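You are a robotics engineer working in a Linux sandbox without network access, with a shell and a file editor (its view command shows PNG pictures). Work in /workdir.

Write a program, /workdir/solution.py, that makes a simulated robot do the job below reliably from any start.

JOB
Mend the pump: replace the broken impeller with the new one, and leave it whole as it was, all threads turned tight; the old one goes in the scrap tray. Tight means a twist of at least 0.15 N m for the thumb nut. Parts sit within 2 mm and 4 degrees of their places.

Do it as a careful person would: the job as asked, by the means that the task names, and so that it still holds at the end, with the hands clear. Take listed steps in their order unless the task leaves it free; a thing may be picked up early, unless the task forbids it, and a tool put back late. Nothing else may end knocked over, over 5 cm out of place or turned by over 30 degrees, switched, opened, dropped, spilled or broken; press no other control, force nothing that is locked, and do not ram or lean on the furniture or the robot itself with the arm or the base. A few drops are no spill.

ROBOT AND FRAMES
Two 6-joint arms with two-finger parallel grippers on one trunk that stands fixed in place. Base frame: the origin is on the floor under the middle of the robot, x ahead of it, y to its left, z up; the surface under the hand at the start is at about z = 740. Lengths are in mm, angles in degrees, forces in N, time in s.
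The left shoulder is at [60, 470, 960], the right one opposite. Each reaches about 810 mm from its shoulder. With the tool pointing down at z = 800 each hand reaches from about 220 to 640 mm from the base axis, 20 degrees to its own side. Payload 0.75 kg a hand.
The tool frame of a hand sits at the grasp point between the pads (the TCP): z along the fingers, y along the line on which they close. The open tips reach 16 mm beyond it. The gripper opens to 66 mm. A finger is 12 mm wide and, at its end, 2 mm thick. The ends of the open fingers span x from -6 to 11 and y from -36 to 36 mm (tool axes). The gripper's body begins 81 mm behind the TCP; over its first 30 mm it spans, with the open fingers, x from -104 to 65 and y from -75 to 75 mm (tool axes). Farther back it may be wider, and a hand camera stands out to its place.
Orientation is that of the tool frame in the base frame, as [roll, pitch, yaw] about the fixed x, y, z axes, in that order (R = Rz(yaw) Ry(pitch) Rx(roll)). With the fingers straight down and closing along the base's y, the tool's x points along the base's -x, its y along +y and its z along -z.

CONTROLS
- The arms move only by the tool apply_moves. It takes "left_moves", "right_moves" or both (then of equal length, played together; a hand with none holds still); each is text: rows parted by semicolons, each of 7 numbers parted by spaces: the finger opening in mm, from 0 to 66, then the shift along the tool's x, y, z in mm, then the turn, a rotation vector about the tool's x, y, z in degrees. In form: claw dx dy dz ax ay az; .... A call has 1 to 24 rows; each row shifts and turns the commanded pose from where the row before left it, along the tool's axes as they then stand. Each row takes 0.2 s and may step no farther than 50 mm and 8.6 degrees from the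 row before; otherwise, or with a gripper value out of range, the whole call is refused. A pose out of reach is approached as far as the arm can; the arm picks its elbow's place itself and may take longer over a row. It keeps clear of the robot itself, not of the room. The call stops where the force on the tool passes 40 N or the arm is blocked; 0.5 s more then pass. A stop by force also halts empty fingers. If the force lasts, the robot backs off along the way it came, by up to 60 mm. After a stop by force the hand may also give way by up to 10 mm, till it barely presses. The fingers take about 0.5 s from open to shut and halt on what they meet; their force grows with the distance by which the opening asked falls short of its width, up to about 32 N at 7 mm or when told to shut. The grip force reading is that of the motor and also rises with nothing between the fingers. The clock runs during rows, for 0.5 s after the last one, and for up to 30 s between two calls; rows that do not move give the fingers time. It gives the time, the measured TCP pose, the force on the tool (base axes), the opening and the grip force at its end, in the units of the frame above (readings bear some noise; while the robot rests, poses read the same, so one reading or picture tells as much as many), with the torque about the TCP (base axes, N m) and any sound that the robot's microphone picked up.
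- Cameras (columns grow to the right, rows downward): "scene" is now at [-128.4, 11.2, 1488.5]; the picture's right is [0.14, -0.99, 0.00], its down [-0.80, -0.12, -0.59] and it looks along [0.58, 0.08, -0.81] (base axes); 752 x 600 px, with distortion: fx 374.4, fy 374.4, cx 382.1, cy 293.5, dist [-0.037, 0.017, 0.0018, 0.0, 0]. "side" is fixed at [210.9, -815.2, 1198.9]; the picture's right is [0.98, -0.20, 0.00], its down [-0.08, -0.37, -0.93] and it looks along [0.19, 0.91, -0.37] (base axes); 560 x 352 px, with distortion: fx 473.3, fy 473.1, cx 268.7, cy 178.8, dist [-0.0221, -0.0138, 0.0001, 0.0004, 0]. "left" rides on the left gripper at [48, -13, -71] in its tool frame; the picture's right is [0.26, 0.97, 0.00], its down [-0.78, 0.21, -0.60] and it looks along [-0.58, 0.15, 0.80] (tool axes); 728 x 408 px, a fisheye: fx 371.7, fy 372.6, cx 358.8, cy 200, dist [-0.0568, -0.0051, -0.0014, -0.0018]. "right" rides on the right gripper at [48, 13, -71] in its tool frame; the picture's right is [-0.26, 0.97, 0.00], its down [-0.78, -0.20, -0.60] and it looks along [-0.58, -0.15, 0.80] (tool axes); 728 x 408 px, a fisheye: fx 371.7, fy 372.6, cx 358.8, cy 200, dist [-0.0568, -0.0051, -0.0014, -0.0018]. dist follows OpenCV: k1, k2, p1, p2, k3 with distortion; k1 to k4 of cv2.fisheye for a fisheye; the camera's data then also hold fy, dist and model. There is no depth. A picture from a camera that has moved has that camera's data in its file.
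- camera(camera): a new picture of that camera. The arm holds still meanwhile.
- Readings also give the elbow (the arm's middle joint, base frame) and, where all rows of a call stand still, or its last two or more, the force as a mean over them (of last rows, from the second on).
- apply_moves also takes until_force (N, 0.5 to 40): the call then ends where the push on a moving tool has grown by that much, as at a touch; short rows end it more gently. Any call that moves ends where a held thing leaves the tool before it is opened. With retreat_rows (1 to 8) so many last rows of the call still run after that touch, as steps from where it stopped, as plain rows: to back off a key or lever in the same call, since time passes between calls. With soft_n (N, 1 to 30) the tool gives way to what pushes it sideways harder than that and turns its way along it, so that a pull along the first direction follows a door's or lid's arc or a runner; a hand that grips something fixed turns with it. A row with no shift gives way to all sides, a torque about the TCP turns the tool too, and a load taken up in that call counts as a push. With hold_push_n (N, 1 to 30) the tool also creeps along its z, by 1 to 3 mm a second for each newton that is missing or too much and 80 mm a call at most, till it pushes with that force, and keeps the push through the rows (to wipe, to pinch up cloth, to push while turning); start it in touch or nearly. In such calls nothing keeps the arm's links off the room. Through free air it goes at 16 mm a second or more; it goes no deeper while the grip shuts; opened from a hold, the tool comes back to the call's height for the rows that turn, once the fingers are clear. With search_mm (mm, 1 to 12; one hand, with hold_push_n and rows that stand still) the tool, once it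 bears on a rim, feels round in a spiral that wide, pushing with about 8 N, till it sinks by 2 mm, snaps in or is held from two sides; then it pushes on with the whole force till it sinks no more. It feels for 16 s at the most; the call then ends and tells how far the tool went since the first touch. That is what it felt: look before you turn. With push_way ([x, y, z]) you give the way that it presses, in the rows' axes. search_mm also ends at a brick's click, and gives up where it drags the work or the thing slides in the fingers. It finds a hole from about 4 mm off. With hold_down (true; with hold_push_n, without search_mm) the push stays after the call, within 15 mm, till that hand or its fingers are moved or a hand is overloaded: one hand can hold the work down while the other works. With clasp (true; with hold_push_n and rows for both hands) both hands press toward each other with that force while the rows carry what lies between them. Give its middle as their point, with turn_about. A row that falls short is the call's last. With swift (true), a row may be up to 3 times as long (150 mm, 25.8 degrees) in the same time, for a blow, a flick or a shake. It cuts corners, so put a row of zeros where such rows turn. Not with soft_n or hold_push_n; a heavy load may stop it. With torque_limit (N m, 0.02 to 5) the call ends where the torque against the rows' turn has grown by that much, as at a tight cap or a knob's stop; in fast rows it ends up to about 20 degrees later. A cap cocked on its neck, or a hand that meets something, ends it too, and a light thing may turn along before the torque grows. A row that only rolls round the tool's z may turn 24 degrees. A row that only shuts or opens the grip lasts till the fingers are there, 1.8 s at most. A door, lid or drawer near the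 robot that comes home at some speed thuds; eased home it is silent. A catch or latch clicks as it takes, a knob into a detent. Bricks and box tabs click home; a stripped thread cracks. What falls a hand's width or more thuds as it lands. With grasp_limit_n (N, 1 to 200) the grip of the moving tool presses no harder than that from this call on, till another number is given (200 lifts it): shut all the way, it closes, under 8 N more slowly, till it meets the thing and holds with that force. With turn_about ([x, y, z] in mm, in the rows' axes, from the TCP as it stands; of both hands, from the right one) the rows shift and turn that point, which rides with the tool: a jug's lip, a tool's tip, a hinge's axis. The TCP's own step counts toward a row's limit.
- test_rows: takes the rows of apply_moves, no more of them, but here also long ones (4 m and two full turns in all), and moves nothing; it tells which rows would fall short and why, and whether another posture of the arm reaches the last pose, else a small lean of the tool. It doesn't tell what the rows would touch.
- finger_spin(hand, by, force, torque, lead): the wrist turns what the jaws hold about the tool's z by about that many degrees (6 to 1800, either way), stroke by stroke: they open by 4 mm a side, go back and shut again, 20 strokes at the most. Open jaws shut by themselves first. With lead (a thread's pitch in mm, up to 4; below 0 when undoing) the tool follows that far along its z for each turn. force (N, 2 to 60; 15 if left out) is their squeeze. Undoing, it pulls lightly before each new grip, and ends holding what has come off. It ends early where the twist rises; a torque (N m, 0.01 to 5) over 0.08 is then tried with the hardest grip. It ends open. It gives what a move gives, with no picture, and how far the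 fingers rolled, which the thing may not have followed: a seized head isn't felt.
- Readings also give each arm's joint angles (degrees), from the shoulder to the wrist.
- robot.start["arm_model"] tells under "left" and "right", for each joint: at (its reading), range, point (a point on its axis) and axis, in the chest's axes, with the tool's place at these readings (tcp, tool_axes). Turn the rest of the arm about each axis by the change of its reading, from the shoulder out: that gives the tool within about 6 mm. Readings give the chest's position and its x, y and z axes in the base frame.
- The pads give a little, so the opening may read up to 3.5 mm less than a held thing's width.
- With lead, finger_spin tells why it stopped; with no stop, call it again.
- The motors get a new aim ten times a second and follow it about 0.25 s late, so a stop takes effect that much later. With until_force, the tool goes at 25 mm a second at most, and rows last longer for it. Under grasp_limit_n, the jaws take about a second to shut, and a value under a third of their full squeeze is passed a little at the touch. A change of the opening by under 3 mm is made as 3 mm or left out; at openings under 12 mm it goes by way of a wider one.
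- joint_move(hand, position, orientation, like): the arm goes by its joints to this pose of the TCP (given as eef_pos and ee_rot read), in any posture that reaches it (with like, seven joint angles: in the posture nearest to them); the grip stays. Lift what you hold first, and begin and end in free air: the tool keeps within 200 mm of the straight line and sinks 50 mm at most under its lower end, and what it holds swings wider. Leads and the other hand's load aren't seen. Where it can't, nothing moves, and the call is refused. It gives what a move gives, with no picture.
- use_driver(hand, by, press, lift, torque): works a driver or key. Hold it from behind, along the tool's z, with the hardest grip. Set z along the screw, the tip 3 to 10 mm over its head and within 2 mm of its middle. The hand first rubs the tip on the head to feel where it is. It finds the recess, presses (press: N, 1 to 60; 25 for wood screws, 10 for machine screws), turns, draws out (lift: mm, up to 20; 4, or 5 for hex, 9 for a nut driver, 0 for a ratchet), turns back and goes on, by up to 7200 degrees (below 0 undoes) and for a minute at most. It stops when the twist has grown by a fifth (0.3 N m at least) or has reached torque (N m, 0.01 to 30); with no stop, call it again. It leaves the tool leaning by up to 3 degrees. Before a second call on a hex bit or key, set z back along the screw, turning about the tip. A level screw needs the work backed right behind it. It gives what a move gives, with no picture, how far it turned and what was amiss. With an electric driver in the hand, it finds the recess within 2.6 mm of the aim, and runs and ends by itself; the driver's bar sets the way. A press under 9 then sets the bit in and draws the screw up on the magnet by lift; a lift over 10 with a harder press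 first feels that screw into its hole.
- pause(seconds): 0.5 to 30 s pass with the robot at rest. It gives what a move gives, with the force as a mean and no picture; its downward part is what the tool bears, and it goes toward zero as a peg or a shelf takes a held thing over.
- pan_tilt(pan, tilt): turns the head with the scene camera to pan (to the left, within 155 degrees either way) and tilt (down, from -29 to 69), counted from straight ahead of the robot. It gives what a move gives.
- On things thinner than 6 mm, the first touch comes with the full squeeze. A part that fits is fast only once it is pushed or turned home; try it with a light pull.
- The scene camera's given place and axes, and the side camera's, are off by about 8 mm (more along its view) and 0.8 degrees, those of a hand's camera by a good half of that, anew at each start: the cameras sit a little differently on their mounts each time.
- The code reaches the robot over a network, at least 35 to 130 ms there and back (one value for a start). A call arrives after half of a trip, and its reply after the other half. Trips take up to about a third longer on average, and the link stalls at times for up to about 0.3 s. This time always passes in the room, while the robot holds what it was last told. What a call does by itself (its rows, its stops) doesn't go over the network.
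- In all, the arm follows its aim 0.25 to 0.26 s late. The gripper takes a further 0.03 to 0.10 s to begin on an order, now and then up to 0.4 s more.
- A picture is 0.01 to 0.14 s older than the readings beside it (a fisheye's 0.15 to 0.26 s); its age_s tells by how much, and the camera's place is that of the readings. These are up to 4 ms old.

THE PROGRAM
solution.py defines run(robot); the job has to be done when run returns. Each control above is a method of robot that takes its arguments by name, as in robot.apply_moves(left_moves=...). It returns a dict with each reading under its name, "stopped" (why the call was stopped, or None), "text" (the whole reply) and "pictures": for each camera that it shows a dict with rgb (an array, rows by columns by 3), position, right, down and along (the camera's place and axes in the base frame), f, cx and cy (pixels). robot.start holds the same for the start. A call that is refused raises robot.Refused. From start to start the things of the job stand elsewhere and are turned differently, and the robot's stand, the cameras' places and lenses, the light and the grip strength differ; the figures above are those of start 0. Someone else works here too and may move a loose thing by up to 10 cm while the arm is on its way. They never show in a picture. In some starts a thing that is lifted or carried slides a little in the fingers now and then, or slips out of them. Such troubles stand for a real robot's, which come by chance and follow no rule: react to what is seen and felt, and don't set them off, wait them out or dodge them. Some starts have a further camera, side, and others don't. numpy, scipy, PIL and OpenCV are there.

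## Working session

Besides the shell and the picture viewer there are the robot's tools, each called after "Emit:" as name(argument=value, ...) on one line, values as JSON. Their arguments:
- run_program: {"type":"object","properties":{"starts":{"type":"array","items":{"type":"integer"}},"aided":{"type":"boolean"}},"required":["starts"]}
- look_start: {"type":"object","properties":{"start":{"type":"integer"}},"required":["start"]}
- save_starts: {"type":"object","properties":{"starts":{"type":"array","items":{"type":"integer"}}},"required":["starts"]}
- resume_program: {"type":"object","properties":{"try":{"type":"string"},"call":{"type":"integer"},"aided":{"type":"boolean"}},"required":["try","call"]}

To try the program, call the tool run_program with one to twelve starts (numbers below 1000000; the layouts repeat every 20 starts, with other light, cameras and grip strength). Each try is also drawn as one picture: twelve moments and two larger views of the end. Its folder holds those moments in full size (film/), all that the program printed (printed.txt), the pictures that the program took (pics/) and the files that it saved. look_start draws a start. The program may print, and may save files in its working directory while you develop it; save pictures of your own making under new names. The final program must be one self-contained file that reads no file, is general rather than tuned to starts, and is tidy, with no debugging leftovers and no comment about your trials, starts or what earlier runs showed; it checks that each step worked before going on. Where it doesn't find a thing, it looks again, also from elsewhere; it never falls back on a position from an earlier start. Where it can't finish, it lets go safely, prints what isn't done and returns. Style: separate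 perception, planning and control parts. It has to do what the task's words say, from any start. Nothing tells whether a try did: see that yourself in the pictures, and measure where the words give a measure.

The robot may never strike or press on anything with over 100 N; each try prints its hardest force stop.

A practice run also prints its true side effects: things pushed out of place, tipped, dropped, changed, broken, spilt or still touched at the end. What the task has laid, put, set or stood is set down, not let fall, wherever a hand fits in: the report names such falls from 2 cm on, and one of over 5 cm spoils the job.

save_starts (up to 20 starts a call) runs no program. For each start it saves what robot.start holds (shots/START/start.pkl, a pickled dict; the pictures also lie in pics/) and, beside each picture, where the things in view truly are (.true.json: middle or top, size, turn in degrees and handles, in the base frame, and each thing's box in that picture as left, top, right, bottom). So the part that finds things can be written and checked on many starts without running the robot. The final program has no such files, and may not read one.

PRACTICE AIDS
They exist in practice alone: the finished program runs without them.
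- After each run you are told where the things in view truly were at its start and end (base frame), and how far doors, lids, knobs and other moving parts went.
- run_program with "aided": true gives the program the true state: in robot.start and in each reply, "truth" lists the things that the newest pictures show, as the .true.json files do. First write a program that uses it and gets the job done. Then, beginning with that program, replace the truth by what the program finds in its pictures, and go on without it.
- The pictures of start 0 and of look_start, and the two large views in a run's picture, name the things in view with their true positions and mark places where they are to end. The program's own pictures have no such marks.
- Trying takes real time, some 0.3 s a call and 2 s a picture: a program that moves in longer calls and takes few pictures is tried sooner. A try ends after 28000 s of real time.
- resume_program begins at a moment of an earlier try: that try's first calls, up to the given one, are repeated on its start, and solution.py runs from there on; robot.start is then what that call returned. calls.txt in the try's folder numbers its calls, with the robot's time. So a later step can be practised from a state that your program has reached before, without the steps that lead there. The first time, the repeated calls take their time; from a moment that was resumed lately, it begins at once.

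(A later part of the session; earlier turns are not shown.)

```bash
cd /workdir && cat src/10_geometry.py src/20_shapes.py
```

```text
"""Mend the pump: take off the thumb nuts and the cover, swap the impeller, and put it all together again.

Lengths are in mm and angles in degrees. Poses are 4 x 4 matrices.
"""
from copy import copy
from functools import partial
from itertools import combinations

import cv2
import numpy as np
from numpy.linalg import inv, norm
from scipy.spatial.transform import Rotation

# ======================================================================================================
# Geometry
# ======================================================================================================

UP = np.array([0.0, 0.0, 1.0])
UPPER_ARM, FOREARM, HAND = 305.9, 300.0, 199.75


def pose(axes=None, origin=(0, 0, 0)):
    result = np.eye(4)
    if axes is not None:
        result[:3, :3] = axes
    result[:3, 3] = origin
    return result


def shift(x, y, z):
    return pose(None, (x, y, z))


def turn(vector):
    return Rotation.from_rotvec(vector, degrees=True).as_matrix()


def turn_of(axes):
    return Rotation.from_matrix(axes).as_rotvec(degrees=True)


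def about_z(angle):
    c, s = np.cos(np.radians(angle)), np.sin(np.radians(angle))
    return np.array([[c, -s, 0], [s, c, 0], [0, 0, 1.0]])


def about_y(angle):
    c, s = np.cos(np.radians(angle)), np.sin(np.radians(angle))
    return np.array([[c, 0, s], [0, 1.0, 0], [-s, 0, c]])


def step(six):
    """The pose that shifts by the first three numbers and turns by the last three."""
    return pose(turn(six[3:]), six[:3])


def step_of(frame):
    return np.r_[frame[:3, 3], turn_of(frame[:3, :3])]


def carry(frame, points):
    return np.asarray(points, float) @ frame[:3, :3].T + frame[:3, 3]


def wrap(angle):
    return (angle + 180.0) % 360.0 - 180.0


def bearing(vector):
    return np.degrees(np.arctan2(vector[1], vector[0]))


def polar(radius, angle, z=0.0):
    return np.array([radius * np.cos(np.radians(angle)), radius * np.sin(np.radians(angle)), z])


def web(corners, count):
    """Points on all the lines between the corners."""
    shares = np.linspace(0, 1, count)[:, None]
    return np.vstack([a * shares + b * (1 - shares) for a, b in combinations(corners, 2)])


def upright(x, y, z, yaw=0.0):
    return pose(about_z(yaw), (x, y, z))


def standing(frame, z):
    """The frame set upright on the level z."""
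    return upright(frame[0, 3], frame[1, 3], z, bearing(frame[:, 0]))


def resting(frame, z, within=30):
    """The frame set on the level z, and upright if its tilt is within so many degrees."""
    return standing(frame, z) if tilt_of(frame) < within else raised(frame, z - frame[2, 3])


def raised(frame, by):
    return shift(0, 0, by) @ frame


def apart(first, second):
    """How far two poses are from each other, seen from above."""
    return norm(first[:2, 3] - second[:2, 3])


def tilt_of(frame):
    return np.degrees(np.arccos(np.clip(frame[2, 2], -1, 1)))


def tool_axes(heading, lean=0.0):
    """Fingers down, the camera looking along the heading, and the tips swung that way by the lean."""
    return about_z(heading) @ about_y(-lean) @ np.diag([-1.0, 1.0, -1.0])


def heading_of(tool):
    return bearing(tool[:, 1]) - 90.0


def forward(joints, shoulder):
    axes = about_z(joints[0]) @ about_y(joints[1])
    point = shoulder + axes[:, 2] * UPPER_ARM
    axes = axes @ about_y(joints[2])
    point = point + axes[:, 2] * FOREARM
    axes = axes @ about_z(joints[3]) @ about_y(joints[4]) @ about_z(joints[5])
    return pose(axes, point + axes[:, 2] * HAND)


def backward(tool, shoulder):
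    """The joint angles, with the elbow up, that bring the tool to this pose."""
    wrist = tool[:3, 3] - tool[:3, 2] * HAND - shoulder
    elbow = np.arccos(np.clip((wrist @ wrist - UPPER_ARM ** 2 - FOREARM ** 2) / (2 * UPPER_ARM * FOREARM), -1, 1))
    lift = np.arctan2(norm(wrist[:2]), wrist[2]) - np.arctan2(FOREARM * np.sin(elbow),
                                                              UPPER_ARM + FOREARM * np.cos(elbow))
    swing = np.arctan2(wrist[1], wrist[0])
    rest = (about_z(np.degrees(swing)) @ about_y(np.degrees(lift + elbow))).T @ tool[:3, :3]
    bend = 1.0 if rest[0, 2] >= 0 else -1.0
    return np.degrees([swing, lift, elbow, np.arctan2(bend * rest[1, 2], bend * rest[0, 2]),
                       bend * np.arccos(np.clip(rest[2, 2], -1, 1)), np.arctan2(bend * rest[2, 1], -bend * rest[2, 0])])


# ======================================================================================================
# Perception: the shapes of the parts
# ======================================================================================================

TABLE = 740.0
STUDS = [polar(52.0, angle) for angle in (90.0, 205.0, 335.0)]
FLANGE = 68.0
IMPELLER_SEAT = 71.0
NUT_SEAT = 73.0
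NUT_HEIGHT = 36.0
ON_SIDE, ON_HEAD = pose(about_y(81), (-20, 0, 8)), pose(about_y(180), (0, 0, NUT_HEIGHT))
PLATE_TOP = 14.5
BOARD_FLOOR = 6.0
BOARD_PEGS = [(x, -100.0, 0.0) for x in (-55.0, 0.0, 55.0)]
TRAY_FLOOR = 4.0
LEAD, THREAD = 0.8, 2200.0
TIGHT = 0.15


class Shape:
    """The edges of a rigid thing in its own frame, and upright cylinders for its bulk. The solid ones hide edges."""

    def __init__(self):
        self.points = np.zeros((0, 3))
        self.tangents = np.zeros((0, 3))
        self.facing = np.zeros((0, 3))
        self.barrels = []
        self.solids = []
        self.airy = []

    def _add(self, points, tangents, facing=None):
        self.points = np.vstack([self.points, points])
        self.tangents = np.vstack([self.tangents, tangents])
        self.facing = np.vstack([self.facing, np.zeros_like(points) if facing is None else facing])
        return self

    def ring(self, radius, z, centre=(0, 0), span=(0.0, 360.0), pitch=2.0, near_side=False, underside=False):
        count = max(3, int(np.radians(span[1] - span[0]) * radius / pitch))
        angles = np.radians(span[0] + (np.arange(count) + 0.5) / count * (span[1] - span[0]))
        out = np.c_[np.cos(angles), np.sin(angles), np.zeros(count)]
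        return self._add(out * radius + (centre[0], centre[1], z), np.cross(UP, out), out * near_side - UP * underside)

    def line(self, start, end, pitch=2.0, near_side=False):
        start, end = np.array(start, float), np.array(end, float)
        count = max(2, int(norm(end - start) / pitch))
        along = np.tile((end - start) / norm(end - start), (count, 1))
        points = start + ((np.arange(count) + 0.5) / count)[:, None] * (end - start)
        return self._add(points, along, np.cross(along, UP) if near_side else None)

    def oblong(self, half_x, half_y, corner, z, pitch=5.0, near_side=False):
        for quarter in range(4):
            a, b = (half_x, half_y) if quarter % 2 == 0 else (half_y, half_x)
            axes = about_z(90 * quarter)
            self.line(axes @ (a, corner - b, z), axes @ (a, b - corner, z), pitch, near_side)
            if corner > 0:
                self.ring(corner, z, axes @ (a - corner, b - corner, 0), (90 * quarter, 90 * quarter + 90),
                          pitch, near_side)
        return self

    def barrel(self, radius, low, high, centre=(0, 0), pitch=2.0):
        """A cylinder whose two outlines count as edges."""
        self.barrels.append((radius, np.array([(*centre[:2], low), (*centre[:2], high)], float), pitch))
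        return self

    def solid(self, radius, low, high, centre=(0, 0)):
        self.solids.append((centre[0], centre[1], radius, low, high))
        return self

    def plus(self, other, frame, edges=True):
        """This shape together with another at the frame; without edges the other only hides."""
        def carried(cylinders):
            return [(*carry(frame, (x, y, 0))[:2], radius, low + frame[2, 3], high + frame[2, 3])
                    for x, y, radius, low, high in cylinders]

        both = copy(self)
        both.solids, both.airy = self.solids + carried(other.solids), self.airy + carried(other.airy)
        both.barrels = self.barrels + [(r, carry(frame, ends), pitch) for r, ends, pitch in other.barrels if edges]
        axes = frame[:3, :3].T
        return both._add(carry(frame, other.points), other.tangents @ axes, other.facing @ axes) if edges else both

    def hulls(self):
        return [np.array([polar(radius + 1, angle, z) + (x, y, 0) for angle in range(0, 360, 30) for z in (low, high)])
                for x, y, radius, low, high in self.solids + self.airy]

    def clearance(self, points):
        """How near the points come to the bulk, which is taken to reach all the way down."""
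        x, y, radius, _, high = np.array(self.solids + self.airy).T
        beside, above = np.hypot(points[:, :1] - x, points[:, 1:2] - y) - radius, points[:, 2:] - high
        return np.where((beside > 0) & (above > 0), np.hypot(beside, above), np.maximum(beside, above)).min()

    def hides(self, points, eye):
        hidden = np.zeros(len(points), bool)
        way = eye - points
        rise = np.where(np.abs(way[:, 2]) < 1e-6, 1e-6, way[:, 2])
        flat = (way[:, :2] ** 2).sum(1) + 1e-9
        for x, y, radius, low, high in self.solids:
            a, b = (low + 0.3 - points[:, 2]) / rise, (high - 0.3 - points[:, 2]) / rise
            enter, leave = np.clip(np.minimum(a, b), 0, 1), np.clip(np.maximum(a, b), 0, 1)
            offset = points[:, :2] - (x, y)
            nearest = np.clip(-(offset * way[:, :2]).sum(1) / flat, enter, leave)
            hidden |= (leave > enter) & (norm(offset + nearest[:, None] * way[:, :2], axis=1) < radius - 0.3)
        return hidden

    def edges(self, eye):
        """The edge points that can be seen from the eye, with their tangents."""
        way = eye - self.points
        shown = ~self.facing.any(axis=1) | ((way * self.facing).sum(1) > 0.12 * norm(way, axis=1))
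        points, tangents = [self.points[shown]], [self.tangents[shown]]
        for radius, (start, end), pitch in self.barrels:
            axis = (end - start) / norm(end - start)
            towards = eye - start - (eye - start) @ axis * axis
            near = radius / (norm(towards) + 1e-9)
            if near < 0.67:
                count = max(2, int(norm(end - start) / pitch))
                middles = start + np.outer((np.arange(count) + 0.5) / count, end - start) + near ** 2 * towards
                across = near * np.sqrt(1 - near ** 2) * np.cross(axis, towards)
                points += [middles - across, middles + across]
                tangents += [np.tile(side * axis, (count, 1)) for side in (-1, 1)]
        points, tangents = np.vstack(points), np.vstack(tangents)
        shown = ~self.hides(points, eye)
        return points[shown], tangents[shown]


def nut_shape():
    nut = Shape().ring(11.7, NUT_HEIGHT).barrel(11.9, 25, 35).barrel(5.85, 4, 22).ring(8.1, 1.4, pitch=1.5)
    nut.ring(11.7, 24, underside=True)
    return nut.solid(11.7, 24, NUT_HEIGHT).solid(5.85, 0, 24.6).solid(8.1, 0, 1.4)


def ear(shape, stud, radius, z, taper, length):
    """Adds the outline of a lug round a stud."""
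    angle = bearing(stud)
    shape.ring(radius, z, stud, (angle - 75, angle + 75), 1.5).solid(radius - 0.4, z - 5, z - 0.5, stud)
    shape.solid(radius, z - 5, z - 0.5, 0.78 * stud)
    for side in (-1, 1):
        start = stud + polar(radius, angle + side * (90 - taper), z)
        shape.line(start, start + polar(length, angle + side * (180 - taper)), 1.5)


def cover_shape():
    cover = Shape().ring(17.05, 55).ring(13.9, 55).barrel(17.05, 38, 53).ring(34, 27, pitch=4).ring(37.05, 24, pitch=3)
    cover.solid(17, 20, 55).solid(34, 0, 27).solid(37, 0, 24)
    for radius in (42, 49, 56):
        cover.solid(7, 6, 19.5, polar(radius, 32)).airy.append((*polar(radius + 2, 32)[:2], 10.5, 3, 24))
    for stud in STUDS:
        ear(cover, stud, 9.05, 5.0, 11.3, 13)
        cover.ring(2.85, 5.0, stud, pitch=1.2)
    spout = Shape().barrel(10, 39, 60, pitch=1.0).ring(10, 65, pitch=1.0, near_side=True)
    return cover.plus(spout, pose(about_z(32) @ about_y(90), 12.7 * UP))


def base_shape():
    base = Shape().oblong(74.4, 64.4, 8.3, PLATE_TOP).oblong(75.2, 65.1, 8.3, 7.5, near_side=True)
    return base.solid(41.5, 62, FLANGE + 1).solid(38, 14, 62)


def motor_shape():
    motor = base_shape()
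    for first, last in ((90, 205), (205, 335), (335, 450)):
        motor.ring(41.8, 69.3, span=(first + 17, last - 17))
    for stud in STUDS:
        ear(motor, stud, 8.85, 69.3, 6.8, 11)
        motor.barrel(2.4, 72, 86, stud).solid(2.4, FLANGE, 88, stud)
    return motor


def impeller_shape(vanes):
    impeller = Shape().ring(21, 2, pitch=1.5).ring(6.1, 22, pitch=1).ring(7, 20.9, pitch=1).barrel(7, 14, 20.5, pitch=1)
    for angle in vanes:
        axes = about_z(angle)
        for side in (-1.3, 1.3):
            impeller.line(axes @ (8, side, 12.9), axes @ (22.5, side, 12.9), 1.3)
            impeller.line(axes @ (23, side, 3), axes @ (23, side, 12.5), 2)
        impeller.line(axes @ (23, -1, 12.9), axes @ (23, 1, 12.9), 0.6)
        for radius in np.arange(8, 22.1, 2):
            impeller.solid(1.5, 2, 12.9, axes @ (radius, 0, 0))
    impeller.airy.append((0, 0, 22, 0, 13))
    return impeller.solid(7, 0, 21).solid(6, 0, 22).solid(21, 0, 2)


def finger_shape(gap):
    """The outlines of both fingers as the hand's camera sees them."""
    fingers = Shape()
    for side in (-1, 1):
        def at(x, y, z):
            return x, side * (y + gap / 2), z
        fingers.line(at(8.9, 3.1, 14.4), at(17.4, 21.0, -27.4), pitch=1.8)
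        fingers.line(at(4.7, 0.0, 16.2), at(-0.6, 0.0, 16.2), pitch=0.7)
        fingers.line(at(-1.8, 0.1, 14.6), at(-18.3, 4.7, -31.3), pitch=1.7)
    return fingers


def finger_hulls(gap):
    """Convex pieces that together cover the fingers."""
    wedge = [(8.5, 0, 16.2), (8.5, 2.3, 16.2), (-1.2, 0, 16.2), (-1.2, 2.3, 16.2),
             (19.6, 4, -38), (19.6, 25.7, -38), (-26, 6.8, -52), (-20, 25, -38)]
    heel = [(x, y, z) for x, z in ((19, -36), (25, -43), (28, -52), (27, -62), (0, -66), (-26, -52))
            for y in (4, 30)]
    return [np.array(piece) * (1, side, 1) + (0, side * gap / 2, 0) for piece in (wedge, heel) for side in (-1, 1)]


NUT, COVER, BASE, MOTOR = nut_shape(), cover_shape(), base_shape(), motor_shape()
OLD_IMPELLER, NEW_IMPELLER = impeller_shape((180, 270)), impeller_shape((0, 90, 180, 270))
STUD = Shape().barrel(2.4, 2, 13, pitch=0.8)
TRAY = Shape().oblong(75, 60, 8, 30).oblong(74, 59, 8, 0, near_side=True)
BOARD = Shape().oblong(105, 150, 0, 9, pitch=8).oblong(105, 150, 0, 0, pitch=8, near_side=True)
BOARD.airy += [(x, y, 5, BOARD_FLOOR, 28) for x, y, _ in BOARD_PEGS]
```

```bash
cd /workdir && cat src/30_vision.py src/35_scene.py src/37_sight.py
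```

```text
# ======================================================================================================
# Perception: pictures, and fitting shapes to their edges
# ======================================================================================================


class View:
    """One picture with its lens and the camera's pose."""

    def __init__(self, picture):
        self.rgb = picture["rgb"]
        self.size = np.array(self.rgb.shape[1::-1])
        self.image = cv2.GaussianBlur(self.rgb.astype(np.float32), (0, 0), 0.7)
        axes = np.column_stack([picture["right"], picture["down"], picture["along"]])
        self.camera = pose(Rotation.from_matrix(axes).as_matrix(), picture["position"])
        self.focal = np.array([picture["f"], picture.get("fy", picture["f"])], float)
        self.centre = np.array([picture["cx"], picture["cy"]], float)
        self.fisheye = picture.get("model") == "fisheye"
        self.dist = np.array(picture.get("dist", np.zeros(5)), float)
        self.blind = np.zeros(self.rgb.shape[:2], np.uint8)
        if self.fisheye:
            rows, columns = np.indices(self.blind.shape)
            self.blind[np.hypot(columns - self.centre[0], rows - self.centre[1]) > 0.94 * self.focal[0]] = 1

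    def project(self, points):
        """Pixels of points that are given in the camera's frame."""
        k = self.dist
        if self.fisheye:
            radius = np.hypot(points[..., 0], points[..., 1]) + 1e-9
            angle = np.minimum(np.arctan2(radius, points[..., 2]), 1.5)
            a = angle * angle
            bent = angle * (1 + a * (k[0] + a * (k[1] + a * (k[2] + a * k[3]))))
            return points[..., :2] * (bent / radius)[..., None] * self.focal + self.centre
        depth = np.maximum(points[..., 2], 1e-3)
        x, y = points[..., 0] / depth, points[..., 1] / depth
        a = x * x + y * y
        gain = 1 + a * (k[0] + a * (k[1] + a * k[4]))
        bent = np.stack([x * gain + 2 * k[2] * x * y + k[3] * (a + 2 * x * x),
                         y * gain + k[2] * (a + 2 * y * y) + 2 * k[3] * x * y], -1)
        return bent * self.focal + self.centre

    def pixels(self, points):
        return self.project(carry(inv(self.camera), points))

    def on_level(self, pixels, z):
        """Where the rays of these pixels meet the level z."""
        lens = np.array([[self.focal[0], 0, self.centre[0]], [0, self.focal[1], self.centre[1]], [0, 0, 1]])
        straighten = cv2.fisheye.undistortPoints if self.fisheye else cv2.undistortPoints
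        flat = straighten(np.array(pixels, float).reshape(-1, 1, 2), lens, self.dist).reshape(-1, 2)
        rays = np.c_[flat, np.ones(len(flat))] @ self.camera[:3, :3].T
        return self.camera[:3, 3] + rays * ((z - self.camera[2, 3]) / rays[:, 2:])

    def sample(self, field, pixels):
        cells = np.clip(np.rint(pixels), 0, self.size - 1).astype(int)
        return field[cells[..., 1], cells[..., 0]]

    def shows(self, pixels):
        inside = ((pixels > 3) & (pixels < self.size - 4)).all(axis=-1)
        return inside & (self.sample(self.blind, pixels) == 0)

    def cover_up(self, hulls, margin=3):
        """Leaves out the part of the picture behind these convex bodies, given in the camera's frame."""
        covered = np.zeros_like(self.blind)
        for corners in hulls:
            cv2.fillConvexPoly(covered, cv2.convexHull(np.rint(self.project(web(corners, 5))).astype(np.int32)), 1)
        self.blind |= cv2.dilate(covered, np.ones((2 * margin + 1, 2 * margin + 1)))

    def redness(self):
        red, others = self.image[..., 0], self.image[..., 1:].max(2)
        return (red - others) / (red + 20)

    def red_share(self, points):
        """Which share of the points in sight is red in the picture."""
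        pixels = self.pixels(points)
        red = self.sample(self.redness(), pixels[self.shows(pixels)]) > 0.27
        return red.sum() / max(1, len(red))

    def reddened(self):
        """The same view with only the outlines of red things left in it."""
        view = copy(self)
        view.image = np.repeat(400 * np.clip(self.redness(), 0.2, 0.4)[..., None], 3, axis=2)
        return view

    def outline(self, shape, frame):
        """The shape's edge points in sight, their pixels and their normals in the picture."""
        local = inv(self.camera) @ frame
        points, tangents = shape.edges(inv(local)[:3, 3])
        pixels = self.project(carry(local, points))
        along = self.project(carry(local, points + 0.1 * tangents)) - pixels
        along /= norm(along, axis=1)[:, None] + 1e-12
        return points, pixels, np.c_[along[:, 1], -along[:, 0]]

    def nearest_edges(self, pixels, normals, reach):
        """How far along each normal the likeliest edge lies, and whether there is one."""
        offsets = np.arange(-reach - 1, reach + 1.01, 0.5)
        across = pixels[:, None] + offsets[None, :, None] * normals[:, None]
        along = np.c_[-normals[:, 1], normals[:, 0]][:, None]
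        profile = 0.0
        for slide in (-1.5, 0.0, 1.5):
            at = (across + slide * along).astype(np.float32)
            profile += cv2.remap(self.image, at[..., 0], at[..., 1], cv2.INTER_LINEAR,
                                 borderMode=cv2.BORDER_REPLICATE) / 3
        slope = norm(profile[:, 2:] - profile[:, :-2], axis=2)
        offsets = offsets[1:-1]
        peak = np.zeros(slope.shape, bool)
        peak[:, 1:-1] = (slope[:, 1:-1] >= slope[:, :-2]) & (slope[:, 1:-1] > slope[:, 2:])
        merit = np.sqrt(slope) * peak * np.exp(-0.5 * (offsets / (0.7 * reach)) ** 2)
        best, each = np.clip(merit.argmax(1), 1, len(offsets) - 2), np.arange(len(pixels))
        before, top, after = slope[each, best - 1], slope[each, best], slope[each, best + 1]
        distance = offsets[best] + 0.25 * np.clip((before - after) / (before - 2 * top + after - 1e-6), -1, 1)
        return distance, (merit.max(1) > 0) & (top > 4.0)

    def slopes(self):
        """The strength and direction of the edge at each pixel."""
        dx, dy = cv2.Sobel(self.image, -1, 1, 0) / 8, cv2.Sobel(self.image, -1, 0, 1) / 8
        channel = (dx ** 2 + dy ** 2).argmax(2)[..., None]
        dx, dy = np.take_along_axis(dx, channel, 2)[..., 0], np.take_along_axis(dy, channel, 2)[..., 0]
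        return np.hypot(dx, dy), np.arctan2(dy, dx)

    def edge_fields(self, blurs):
        """For each blur, how much of an edge there is near each pixel in each of eight directions."""
        strength, direction = self.slopes()
        strength = strength / (strength + 5) * (self.blind == 0)
        maps = [(strength * np.cos(direction - k * np.pi / 8) ** 12).astype(np.float32) for k in range(8)]
        for blur in blurs:
            fields = np.stack([cv2.GaussianBlur(cv2.dilate(m, np.ones((blur, blur))), (0, 0), blur / 2) for m in maps])
            fields[:, self.blind > 0] = fields[:, [0, -1], :] = fields[:, :, [0, -1]] = 1.3 * fields.mean()
            yield fields

    def agreement(self, fields, points, normals):
        """How well each set of points (in the camera's frame) lies on edges with these normals."""
        bins = np.rint(np.arctan2(normals[:, 1], normals[:, 0]) / np.pi * 8).astype(int) % 8
        cells = np.clip(np.rint(self.project(points)), 0, self.size - 1).astype(int)
        return fields[bins, cells[..., 1], cells[..., 0]].mean(-1)


class Fit:
    """Where a shape was found, which share of its edge points agree, and how many of them were in sight."""

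    def __init__(self, frame, share=0.0, count=0, spread=None):
        self.frame, self.share, self.count = frame, share, count
        self.spread = np.eye(6) * 1e6 if spread is None else spread

    def good(self, share=0.5, count=40):
        return self.share >= share and self.count >= count


def refine(view, shape, frame, doubt, expected=None, reaches=(6, 4, 3, 2, 2)):
    """Draws the shape onto the edges near it. Doubt is the covariance of a step from the expected pose."""
    expected = frame if expected is None else expected
    stiffness = inv(doubt)
    fit = Fit(frame)
    for reach in reaches:
        points, pixels, normals = view.outline(shape, frame)
        seen = view.shows(pixels)
        if seen.sum() < 12:
            return Fit(frame)
        points, pixels, normals = points[seen], pixels[seen], normals[seen]
        distance, found = view.nearest_edges(pixels, normals, reach)
        local = inv(view.camera) @ frame
        slopes = np.stack([((view.project(carry(local @ step(0.01 * axis), points)) - pixels) * normals).sum(1)
                           for axis in np.eye(6)], 1) / 0.01
        strayed = step_of(inv(expected) @ frame)
        change = np.zeros(6)
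        for _ in range(5):
            weights = 0.5 * found / (1 + ((distance - slopes @ change) / (reach / 3)) ** 2) ** 2
            system = (slopes.T * weights) @ slopes + stiffness
            change = np.linalg.solve(system, (slopes.T * weights) @ distance - stiffness @ strayed)
        frame = frame @ step(change)
        fit = Fit(frame, np.mean(found & (np.abs(distance - slopes @ change) < 0.9)), len(points), inv(system))
    return fit


def search(view, shape, frame, doubt, samples=1000):
    """The pose, within the doubt, at which the shape lies best on the picture's edges."""
    points, _, normals = view.outline(shape, frame)
    if len(points) < 12:
        return frame
    stride = max(1, len(points) // 250)
    points, normals = points[::stride], normals[::stride]
    local, random = inv(view.camera) @ frame, np.random.default_rng(0)
    middle, spread = np.zeros(6), doubt
    for fields in view.edge_fields((11, 9, 7, 5, 3, 3)):
        steps = random.multivariate_normal(middle, spread, samples)
        steps[0] = middle
        moved = points @ turn(steps[:, 3:]).transpose(0, 2, 1) + steps[:, None, :3]
        best = steps[np.argsort(-view.agreement(fields, carry(local, moved), normals))[:samples // 40]]
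        middle, spread = best.mean(0), 1.5 * np.cov(best.T) + 1e-4 * doubt
    return frame @ step(best[0])


def hunt(view, shape, around, radius, yaws=(0,), keep=6, rest=np.eye(4)):
    """Fits of the shape on the level of a pose, within the radius of it and turned by one of the yaws; best first.

    The rest is the shape's pose over its spot on that level.
    """
    pitch = 2.0 * norm(around[:3, 3] - view.camera[:3, 3]) / view.focal[0]
    pitch, fields = max(pitch, radius / 45), next(view.edge_fields((3 + 2 * int(radius / 45 / pitch),)))
    fields -= 0.7 * fields.mean(0)
    line = np.arange(-radius, radius + pitch / 2, pitch)
    grid = np.stack(np.meshgrid(line, line, [0.0]), -1).reshape(-1, 3)
    grid = grid[norm(grid, axis=1) <= radius]
    tiles, trials = np.rint(grid / (20 * pitch)), []
    for tile in np.unique(tiles, axis=0):
        offsets = grid[(tiles == tile).all(1)]
        middle = offsets.mean(0)
        for yaw in yaws:
            frame = pose(about_z(yaw) @ around[:3, :3], around[:3, 3] + middle) @ rest
            points, _, normals = view.outline(shape, frame)
            stride = len(points) // 130 + 1
            moved = carry(frame, points[::stride]) + (offsets - middle)[:, None]
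            scores = view.agreement(fields, carry(inv(view.camera), moved), normals[::stride])
            trials.append((scores.max(), shift(*offsets[scores.argmax()] - middle) @ frame))
    trials.sort(key=lambda trial: -trial[0])
    doubt = passed_on(doubt_of(2 * pitch, pitch, 0.7, 4), np.eye(4), rest)
    fits = [refine(view, shape, frame, doubt, reaches=(4, 3, 2, 2)) for _, frame in trials[:keep]]
    return sorted(fits, key=lambda fit: -fit.share)


def doubt_of(sideways, height, tilt, yaw):
    return np.diag(np.square([sideways, sideways, height, tilt, tilt, yaw], dtype=float))


def passed_on(doubt, source, frame):
    """What the doubt about a step of the source means for a thing at the frame that rides on it."""
    local = inv(source) @ frame
    slopes = np.stack([step_of(inv(local) @ step(0.01 * axis) @ local) for axis in np.eye(6)], 1) / 0.01
    return slopes @ doubt @ slopes.T


def locate(view, shape, frame, doubt, enough=0.55):
    """Fits the shape where it is expected, and searches round about if that does not convince."""
    fit = refine(view, shape, frame, doubt)
    if fit.share < enough:
        other = refine(view, shape, search(view, shape, frame, doubt), doubt, frame)
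        if other.share > fit.share:
            fit = other
    return fit


def find_fingers(view, tool, gap):
    """The tool's pose in the picture, from the outlines of the dark fingers."""
    shape = finger_shape(gap)
    points, pixels, normals = view.outline(shape, tool)
    local = inv(view.camera) @ tool
    middles = view.project(carry(local, np.outer(np.sign(points[:, 1]), (0, gap / 2 + 3, 0)) + (4, 0, 0)))
    outward = normals * np.sign(((pixels - middles) * normals).sum(1))[:, None]
    light = cv2.GaussianBlur(np.log(view.image.mean(2) + 10), (0, 0), 1.5)
    across, along = np.arange(-12, 12.1, 0.75), np.arange(-16, 16.1, 2.0)
    shifts = np.stack(np.meshgrid(across, across, along), -1).reshape(-1, 3)
    tried = view.project(carry(local, points)[None] + shifts[:, None])
    contrast = view.sample(light, tried + 2 * outward) - view.sample(light, tried - 2 * outward)
    best = shifts[np.clip(contrast, -0.5, 0.7).mean(1).argmax()]
    return refine(view, shape, view.camera @ shift(*best) @ local, doubt_of(10, 10, 0.3, 0.3), tool)


# ======================================================================================================
# Perception: the table as the head's camera shows it
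# ======================================================================================================

GRID = np.stack(np.meshgrid(np.arange(180.0, 801, 3), np.arange(-600.0, 601, 3), [TABLE], indexing="ij"), -1)[:, :, 0]


def newest(found, known):
    return known if found is None else found


class Scene:
    """Finds things on the table, to within a centimetre or two. The slip corrects the camera's given place."""

    def __init__(self, picture, slip):
        self.view = View(picture)
        self.view.camera = shift(*slip) @ self.view.camera
        self.ground = self.view.pixels(GRID)
        middle = self.view.sample(self.view.image, self.ground[40:120, 100:300]).reshape(-1, 3)
        greyest = middle[np.argsort(np.ptp(middle, axis=1) / (middle.mean(1) + 1))[:len(middle) // 2]]
        cast = np.median(greyest / (greyest.mean(1)[:, None] + 1), axis=0)
        hue, saturation, value = cv2.split(cv2.cvtColor((self.view.image / cast).astype(np.float32), cv2.COLOR_RGB2HSV))
        self.red = (np.abs(wrap(hue)) < 14) & (saturation > 0.33) & (value > 45)
        self.brown = (np.abs(hue - 30) < 14) & (saturation > 0.25) & (value > 45)

    def patches(self, colour, level, least, most):
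        """The middles of the patches of a colour that lie over the table, by their area in square mm."""
        count, labels = cv2.connectedComponents(cv2.morphologyEx(colour.astype(np.uint8), cv2.MORPH_OPEN, np.ones((3, 3))))
        points = GRID + (0, 0, level)
        pixels = self.view.pixels(points)
        labels = self.view.sample(labels, pixels) * self.view.shows(pixels)
        areas = 9 * np.bincount(labels.ravel(), minlength=count)
        return [points[labels == k].mean(0) * (1, 1, 0) + TABLE * UP
                for k in np.argsort(-areas) if k and least < areas[k] < most]

    def best(self, shape, middles, radius, yaws, share):
        fits = [hunt(self.view, shape, shift(*middle), radius, yaws)[0] for middle in middles]
        fits = [fit for fit in fits if fit.good(share, 20)]
        return standing(max(fits, key=lambda fit: fit.share).frame, middles[0][2]) if fits else None

    def tray(self):
        return self.best(TRAY, self.patches(self.red, 18, 5000, 35000)[:2], 45, range(-180, 0, 5), 0.45)

    def board(self):
        return self.best(BOARD, self.patches(self.brown, 6, 15000, 90000)[:3], 70, range(-180, 0, 3), 0.45)

    def nuts(self, level):
        return self.patches(self.red, level + 28, 150, 2200)

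    def closed_pump(self, shape):
        middles = [sum(three) / 3 - sum(STUDS) / 3 for three in combinations(self.nuts(NUT_SEAT), 3)
                   if all(abs(norm(a - b) - 90) < 17 for a, b in combinations(three, 2))]
        return self.best(shape, middles[:5], 20, range(0, 360, 5), 0.4)

    def candidates(self, part, around):
        """Likely places of a part that was last known at a pose, best first."""
        if part.shape is NUT:
            frames = sorted((shift(*middle) for middle in self.nuts(0)), key=partial(apart, around))
            return [frame for frame in frames if apart(frame, around) < 250]
        yaws = np.arange(0, part.period, 10 if part.period > 90 else 30) if part.period else (0,)
        return [fit.frame for fit in hunt(self.view, part.shape, around, 175, yaws)]

    def room(self):
        """For each point of the grid, how far it is to the nearest edge in the picture."""
        strength = self.view.slopes()[0] / (self.view.image.mean(2) + 20)
        busy = self.view.sample(cv2.dilate(strength, np.ones((2, 2))), self.ground) > 0.055
        _, labels, sizes, _ = cv2.connectedComponentsWithStats(np.uint8(busy | ~self.view.shows(self.ground)))
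        free = (labels == 0) | (sizes[labels, cv2.CC_STAT_AREA] < 25)
        return 3 * cv2.distanceTransform(np.uint8(free), cv2.DIST_L2, 5)


# ======================================================================================================
# Perception: the parts as a hand's camera shows them
# ======================================================================================================


def see_pump(view, shape, expected):
    """Fits the pump near its expected place, and failing that, farther round about."""
    near = passed_on(doubt_of(2, 2, 1, 1), view.camera, expected) + doubt_of(1.5, 1, 0.1, 1.5)
    fit = locate(view, shape, expected, near)
    for radius in (35, 120):
        if fit.share < 0.45:
            guess = hunt(view, shape, expected, radius, range(-radius // 3, radius // 3 + 1, 6))[0].frame
            wide = passed_on(doubt_of(5, 5, 2.5, 2.5), view.camera, guess) + doubt_of(4, 2, 0.1, 3)
            fit = max(fit, locate(view, shape, guess, wide, 0.65), key=lambda fit: fit.share * fit.good(0))
    return fit


def likeliest(fits, expected):
    """The best of the fits. One that is turned about as expected has a small lead."""
    return max(fits, key=lambda fit: fit.good(0) * (fit.share + 0.06 * (fit.frame[:3, 0] @ expected[:3, 0] > 0.7)))


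def with_twins(view, part, shape, fit):
    """The fit, and others at the turns after which the part looks nearly the same."""
    doubt = part.doubt(1, 1, 1, 2)
    return [fit] + [refine(view, shape, fit.frame @ pose(about_z(angle)), doubt) for angle in part.twins]


def see_standing(view, part, expected, radius):
    """Fits a part that stands as expected, within the radius of that place."""
    doubt = part.doubt(3, 1.5, 0.7, 4)
    fits = [refine(view, part.shape, expected, doubt)]
    if fits[0].share < 0.65 or radius > 10:
        guesses = hunt(view, part.shape, expected, radius, part.yaws, 4)[:2]
        fits += [locate(view, part.shape, guess.frame, doubt, 0.65) for guess in guesses]
    return likeliest(fits, expected)


def see_any_way(view, part, spot, radius):
    """Fits a part within the radius of a spot. A nut may have tipped over, and another part may lean on an edge."""
    if part.shape is NUT:
        rests = (np.eye(4), (0,)), (ON_SIDE, range(0, 360, 10)), (ON_HEAD, (0,))
        guesses = [(guess, passed_on(doubt_of(3, 1.5, 1, 5), np.eye(4), rest))
                   for rest, yaws in rests for guess in hunt(view.reddened(), NUT, spot, radius, yaws, 8, rest)[:2]]
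    else:
        guesses = [(guess, doubt) for guess in hunt(view, part.shape, spot, radius, part.yaws, 8)[:2]
                   for doubt in (doubt_of(3, 1.5, 1, 5), doubt_of(4, 4, 12, 12))]
    fits = [locate(view, part.shape, guess.frame, doubt, 0.65) for guess, doubt in guesses]
    return [fit for fit in fits if fit.good(0.62)]


def has_colour(view, part, fit):
    """Whether the fit of a nut lies on something red. The other parts are told by their edges alone."""
    body = [polar(radius, angle, z) for radius, z in ((5, 6), (5, 16), (9, 26), (9, 34)) for angle in range(0, 360, 45)]
    return part.shape is not NUT or view.red_share(carry(fit.frame, body)) > 0.5


def see_loose(view, bench, part, expected, radius):
    """The best fit of a part that rests within the radius of its expected place, or None."""
    def believed(fit):
        return fit.good() and has_colour(view, part, fit) and not bench.taken(fit.frame, part)

    first = see_standing(view, part, expected, radius)
    to_beat = first.share + 0.1 if believed(first) else 0
    spots = bench.spots_near(expected, part, radius) if to_beat < 0.8 else ()
    fits = [fit for spot in spots for fit in see_any_way(view, part, spot, radius + 10) if fit.share > to_beat]
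    best = max(filter(believed, fits + [first]), key=lambda fit: fit.share, default=None)
    return best and likeliest(with_twins(view, part, part.shape, best), expected)


def see_seated(view, part, shape, seat):
    """Fits a part on its studs or shaft, where it may stand somewhat higher or lower than expected."""
    doubt = part.doubt(0.7, 1.5, 0.5, 2)
    fits = [refine(view, shape, raised(seat, part.rise + by), doubt) for by in (0, -1.5, 1.5, 3)]
    if max(fit.share for fit in fits) < 0.55:
        fits.append(locate(view, shape, raised(seat, 3), part.doubt(1.5, 4, 1, 4)))
    return likeliest(with_twins(view, part, shape, max(fits, key=lambda fit: fit.share)), seat)


def see_held(view, part, tool):
    """Fits a part between the fingers, where it may have slid or swung along the pads."""
    expected = tool @ part.held
    for play in (1, 3):
        slides = np.diag(np.square([1.5 * play, 0.7, 1.5 * play, 1.2, 3 * play, 0.01]))
        doubt = passed_on(slides, tool @ shift(*PINCH), expected) + part.doubt(0.1, 0.1, 0.1, 2 * play)
        fit = locate(view, part.shape, expected, doubt, 0.7)
        if fit.good():
            break
    return fit


def see_tray(view, expected):
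    """The tray's place if it stands near the expected one, or None."""
    guess = hunt(view, TRAY, expected, 30, range(-12, 13, 4))[0].frame
    fit = refine(view, TRAY, guess, doubt_of(4, 2, 1, 3))
    floor = [(x, y, TRAY_FLOOR) for x in range(-60, 61, 20) for y in range(-45, 46, 15)]
    return standing(fit.frame, TABLE) if fit.good(0.4, 25) and view.red_share(carry(fit.frame, floor)) > 0.7 else None


class Calibration:
    """A Kalman filter over the joint offsets of both arms and the pump's place, fed by sightings of the pump."""

    def __init__(self, arms):
        self.arms = arms
        self.doubt = np.diag(np.square([1, 1, 1, 2.5, 2.5, 2.5] * 2 + [12, 12, 5]))

    def forget_pump(self):
        self.doubt[12:, 12:] += np.diag(np.square([40, 40, 15]))

    def learn(self, arm, view, fit, pump):
        """Corrects the arms, the view and the fit, and gives the pump's new place."""
        first = 6 * self.arms.index(arm)
        slots = np.r_[first:first + 6, 12:15]
        local, joints, middle = inv(view.camera) @ fit.frame, arm.joints, shift(0, 0, 100)

        def mismatch(state):
            seen = forward(joints + state[:6], arm.shoulder) @ arm.mount @ local
            return step_of(inv(upright(state[6], state[7], TABLE, state[8]) @ middle) @ seen @ middle)

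        self.doubt += np.diag(np.square([0.03] * 12 + [0.5, 0.5, 0.3]))
        prior = np.r_[self.arms[0].offsets, self.arms[1].offsets, pump[:2, 3], bearing(pump[:, 0])]
        state = prior.copy()
        for attempt in range(4):
            error = mismatch(state[slots])
            slopes = np.zeros((6, 15))
            slopes[:, slots] = np.stack([mismatch(state[slots] + 0.01 * axis) - error for axis in np.eye(9)], 1) / 0.01
            weights = inv(slopes @ self.doubt @ slopes.T + doubt_of(1.0, 1.0, 0.35, 0.3) + fit.spread)
            if attempt == 0 and error @ weights @ error > 30:
                self.forget_pump()
                continue
            gain = self.doubt @ slopes.T @ weights
            state = prior - gain @ (error + slopes @ (prior - state))
        self.doubt -= gain @ slopes @ self.doubt
        self.arms[0].offsets, self.arms[1].offsets = state[:6], state[6:12]
        view.camera = arm.tool @ arm.mount
        fit.frame = view.camera @ local
        return upright(state[12], state[13], TABLE, state[14])
```

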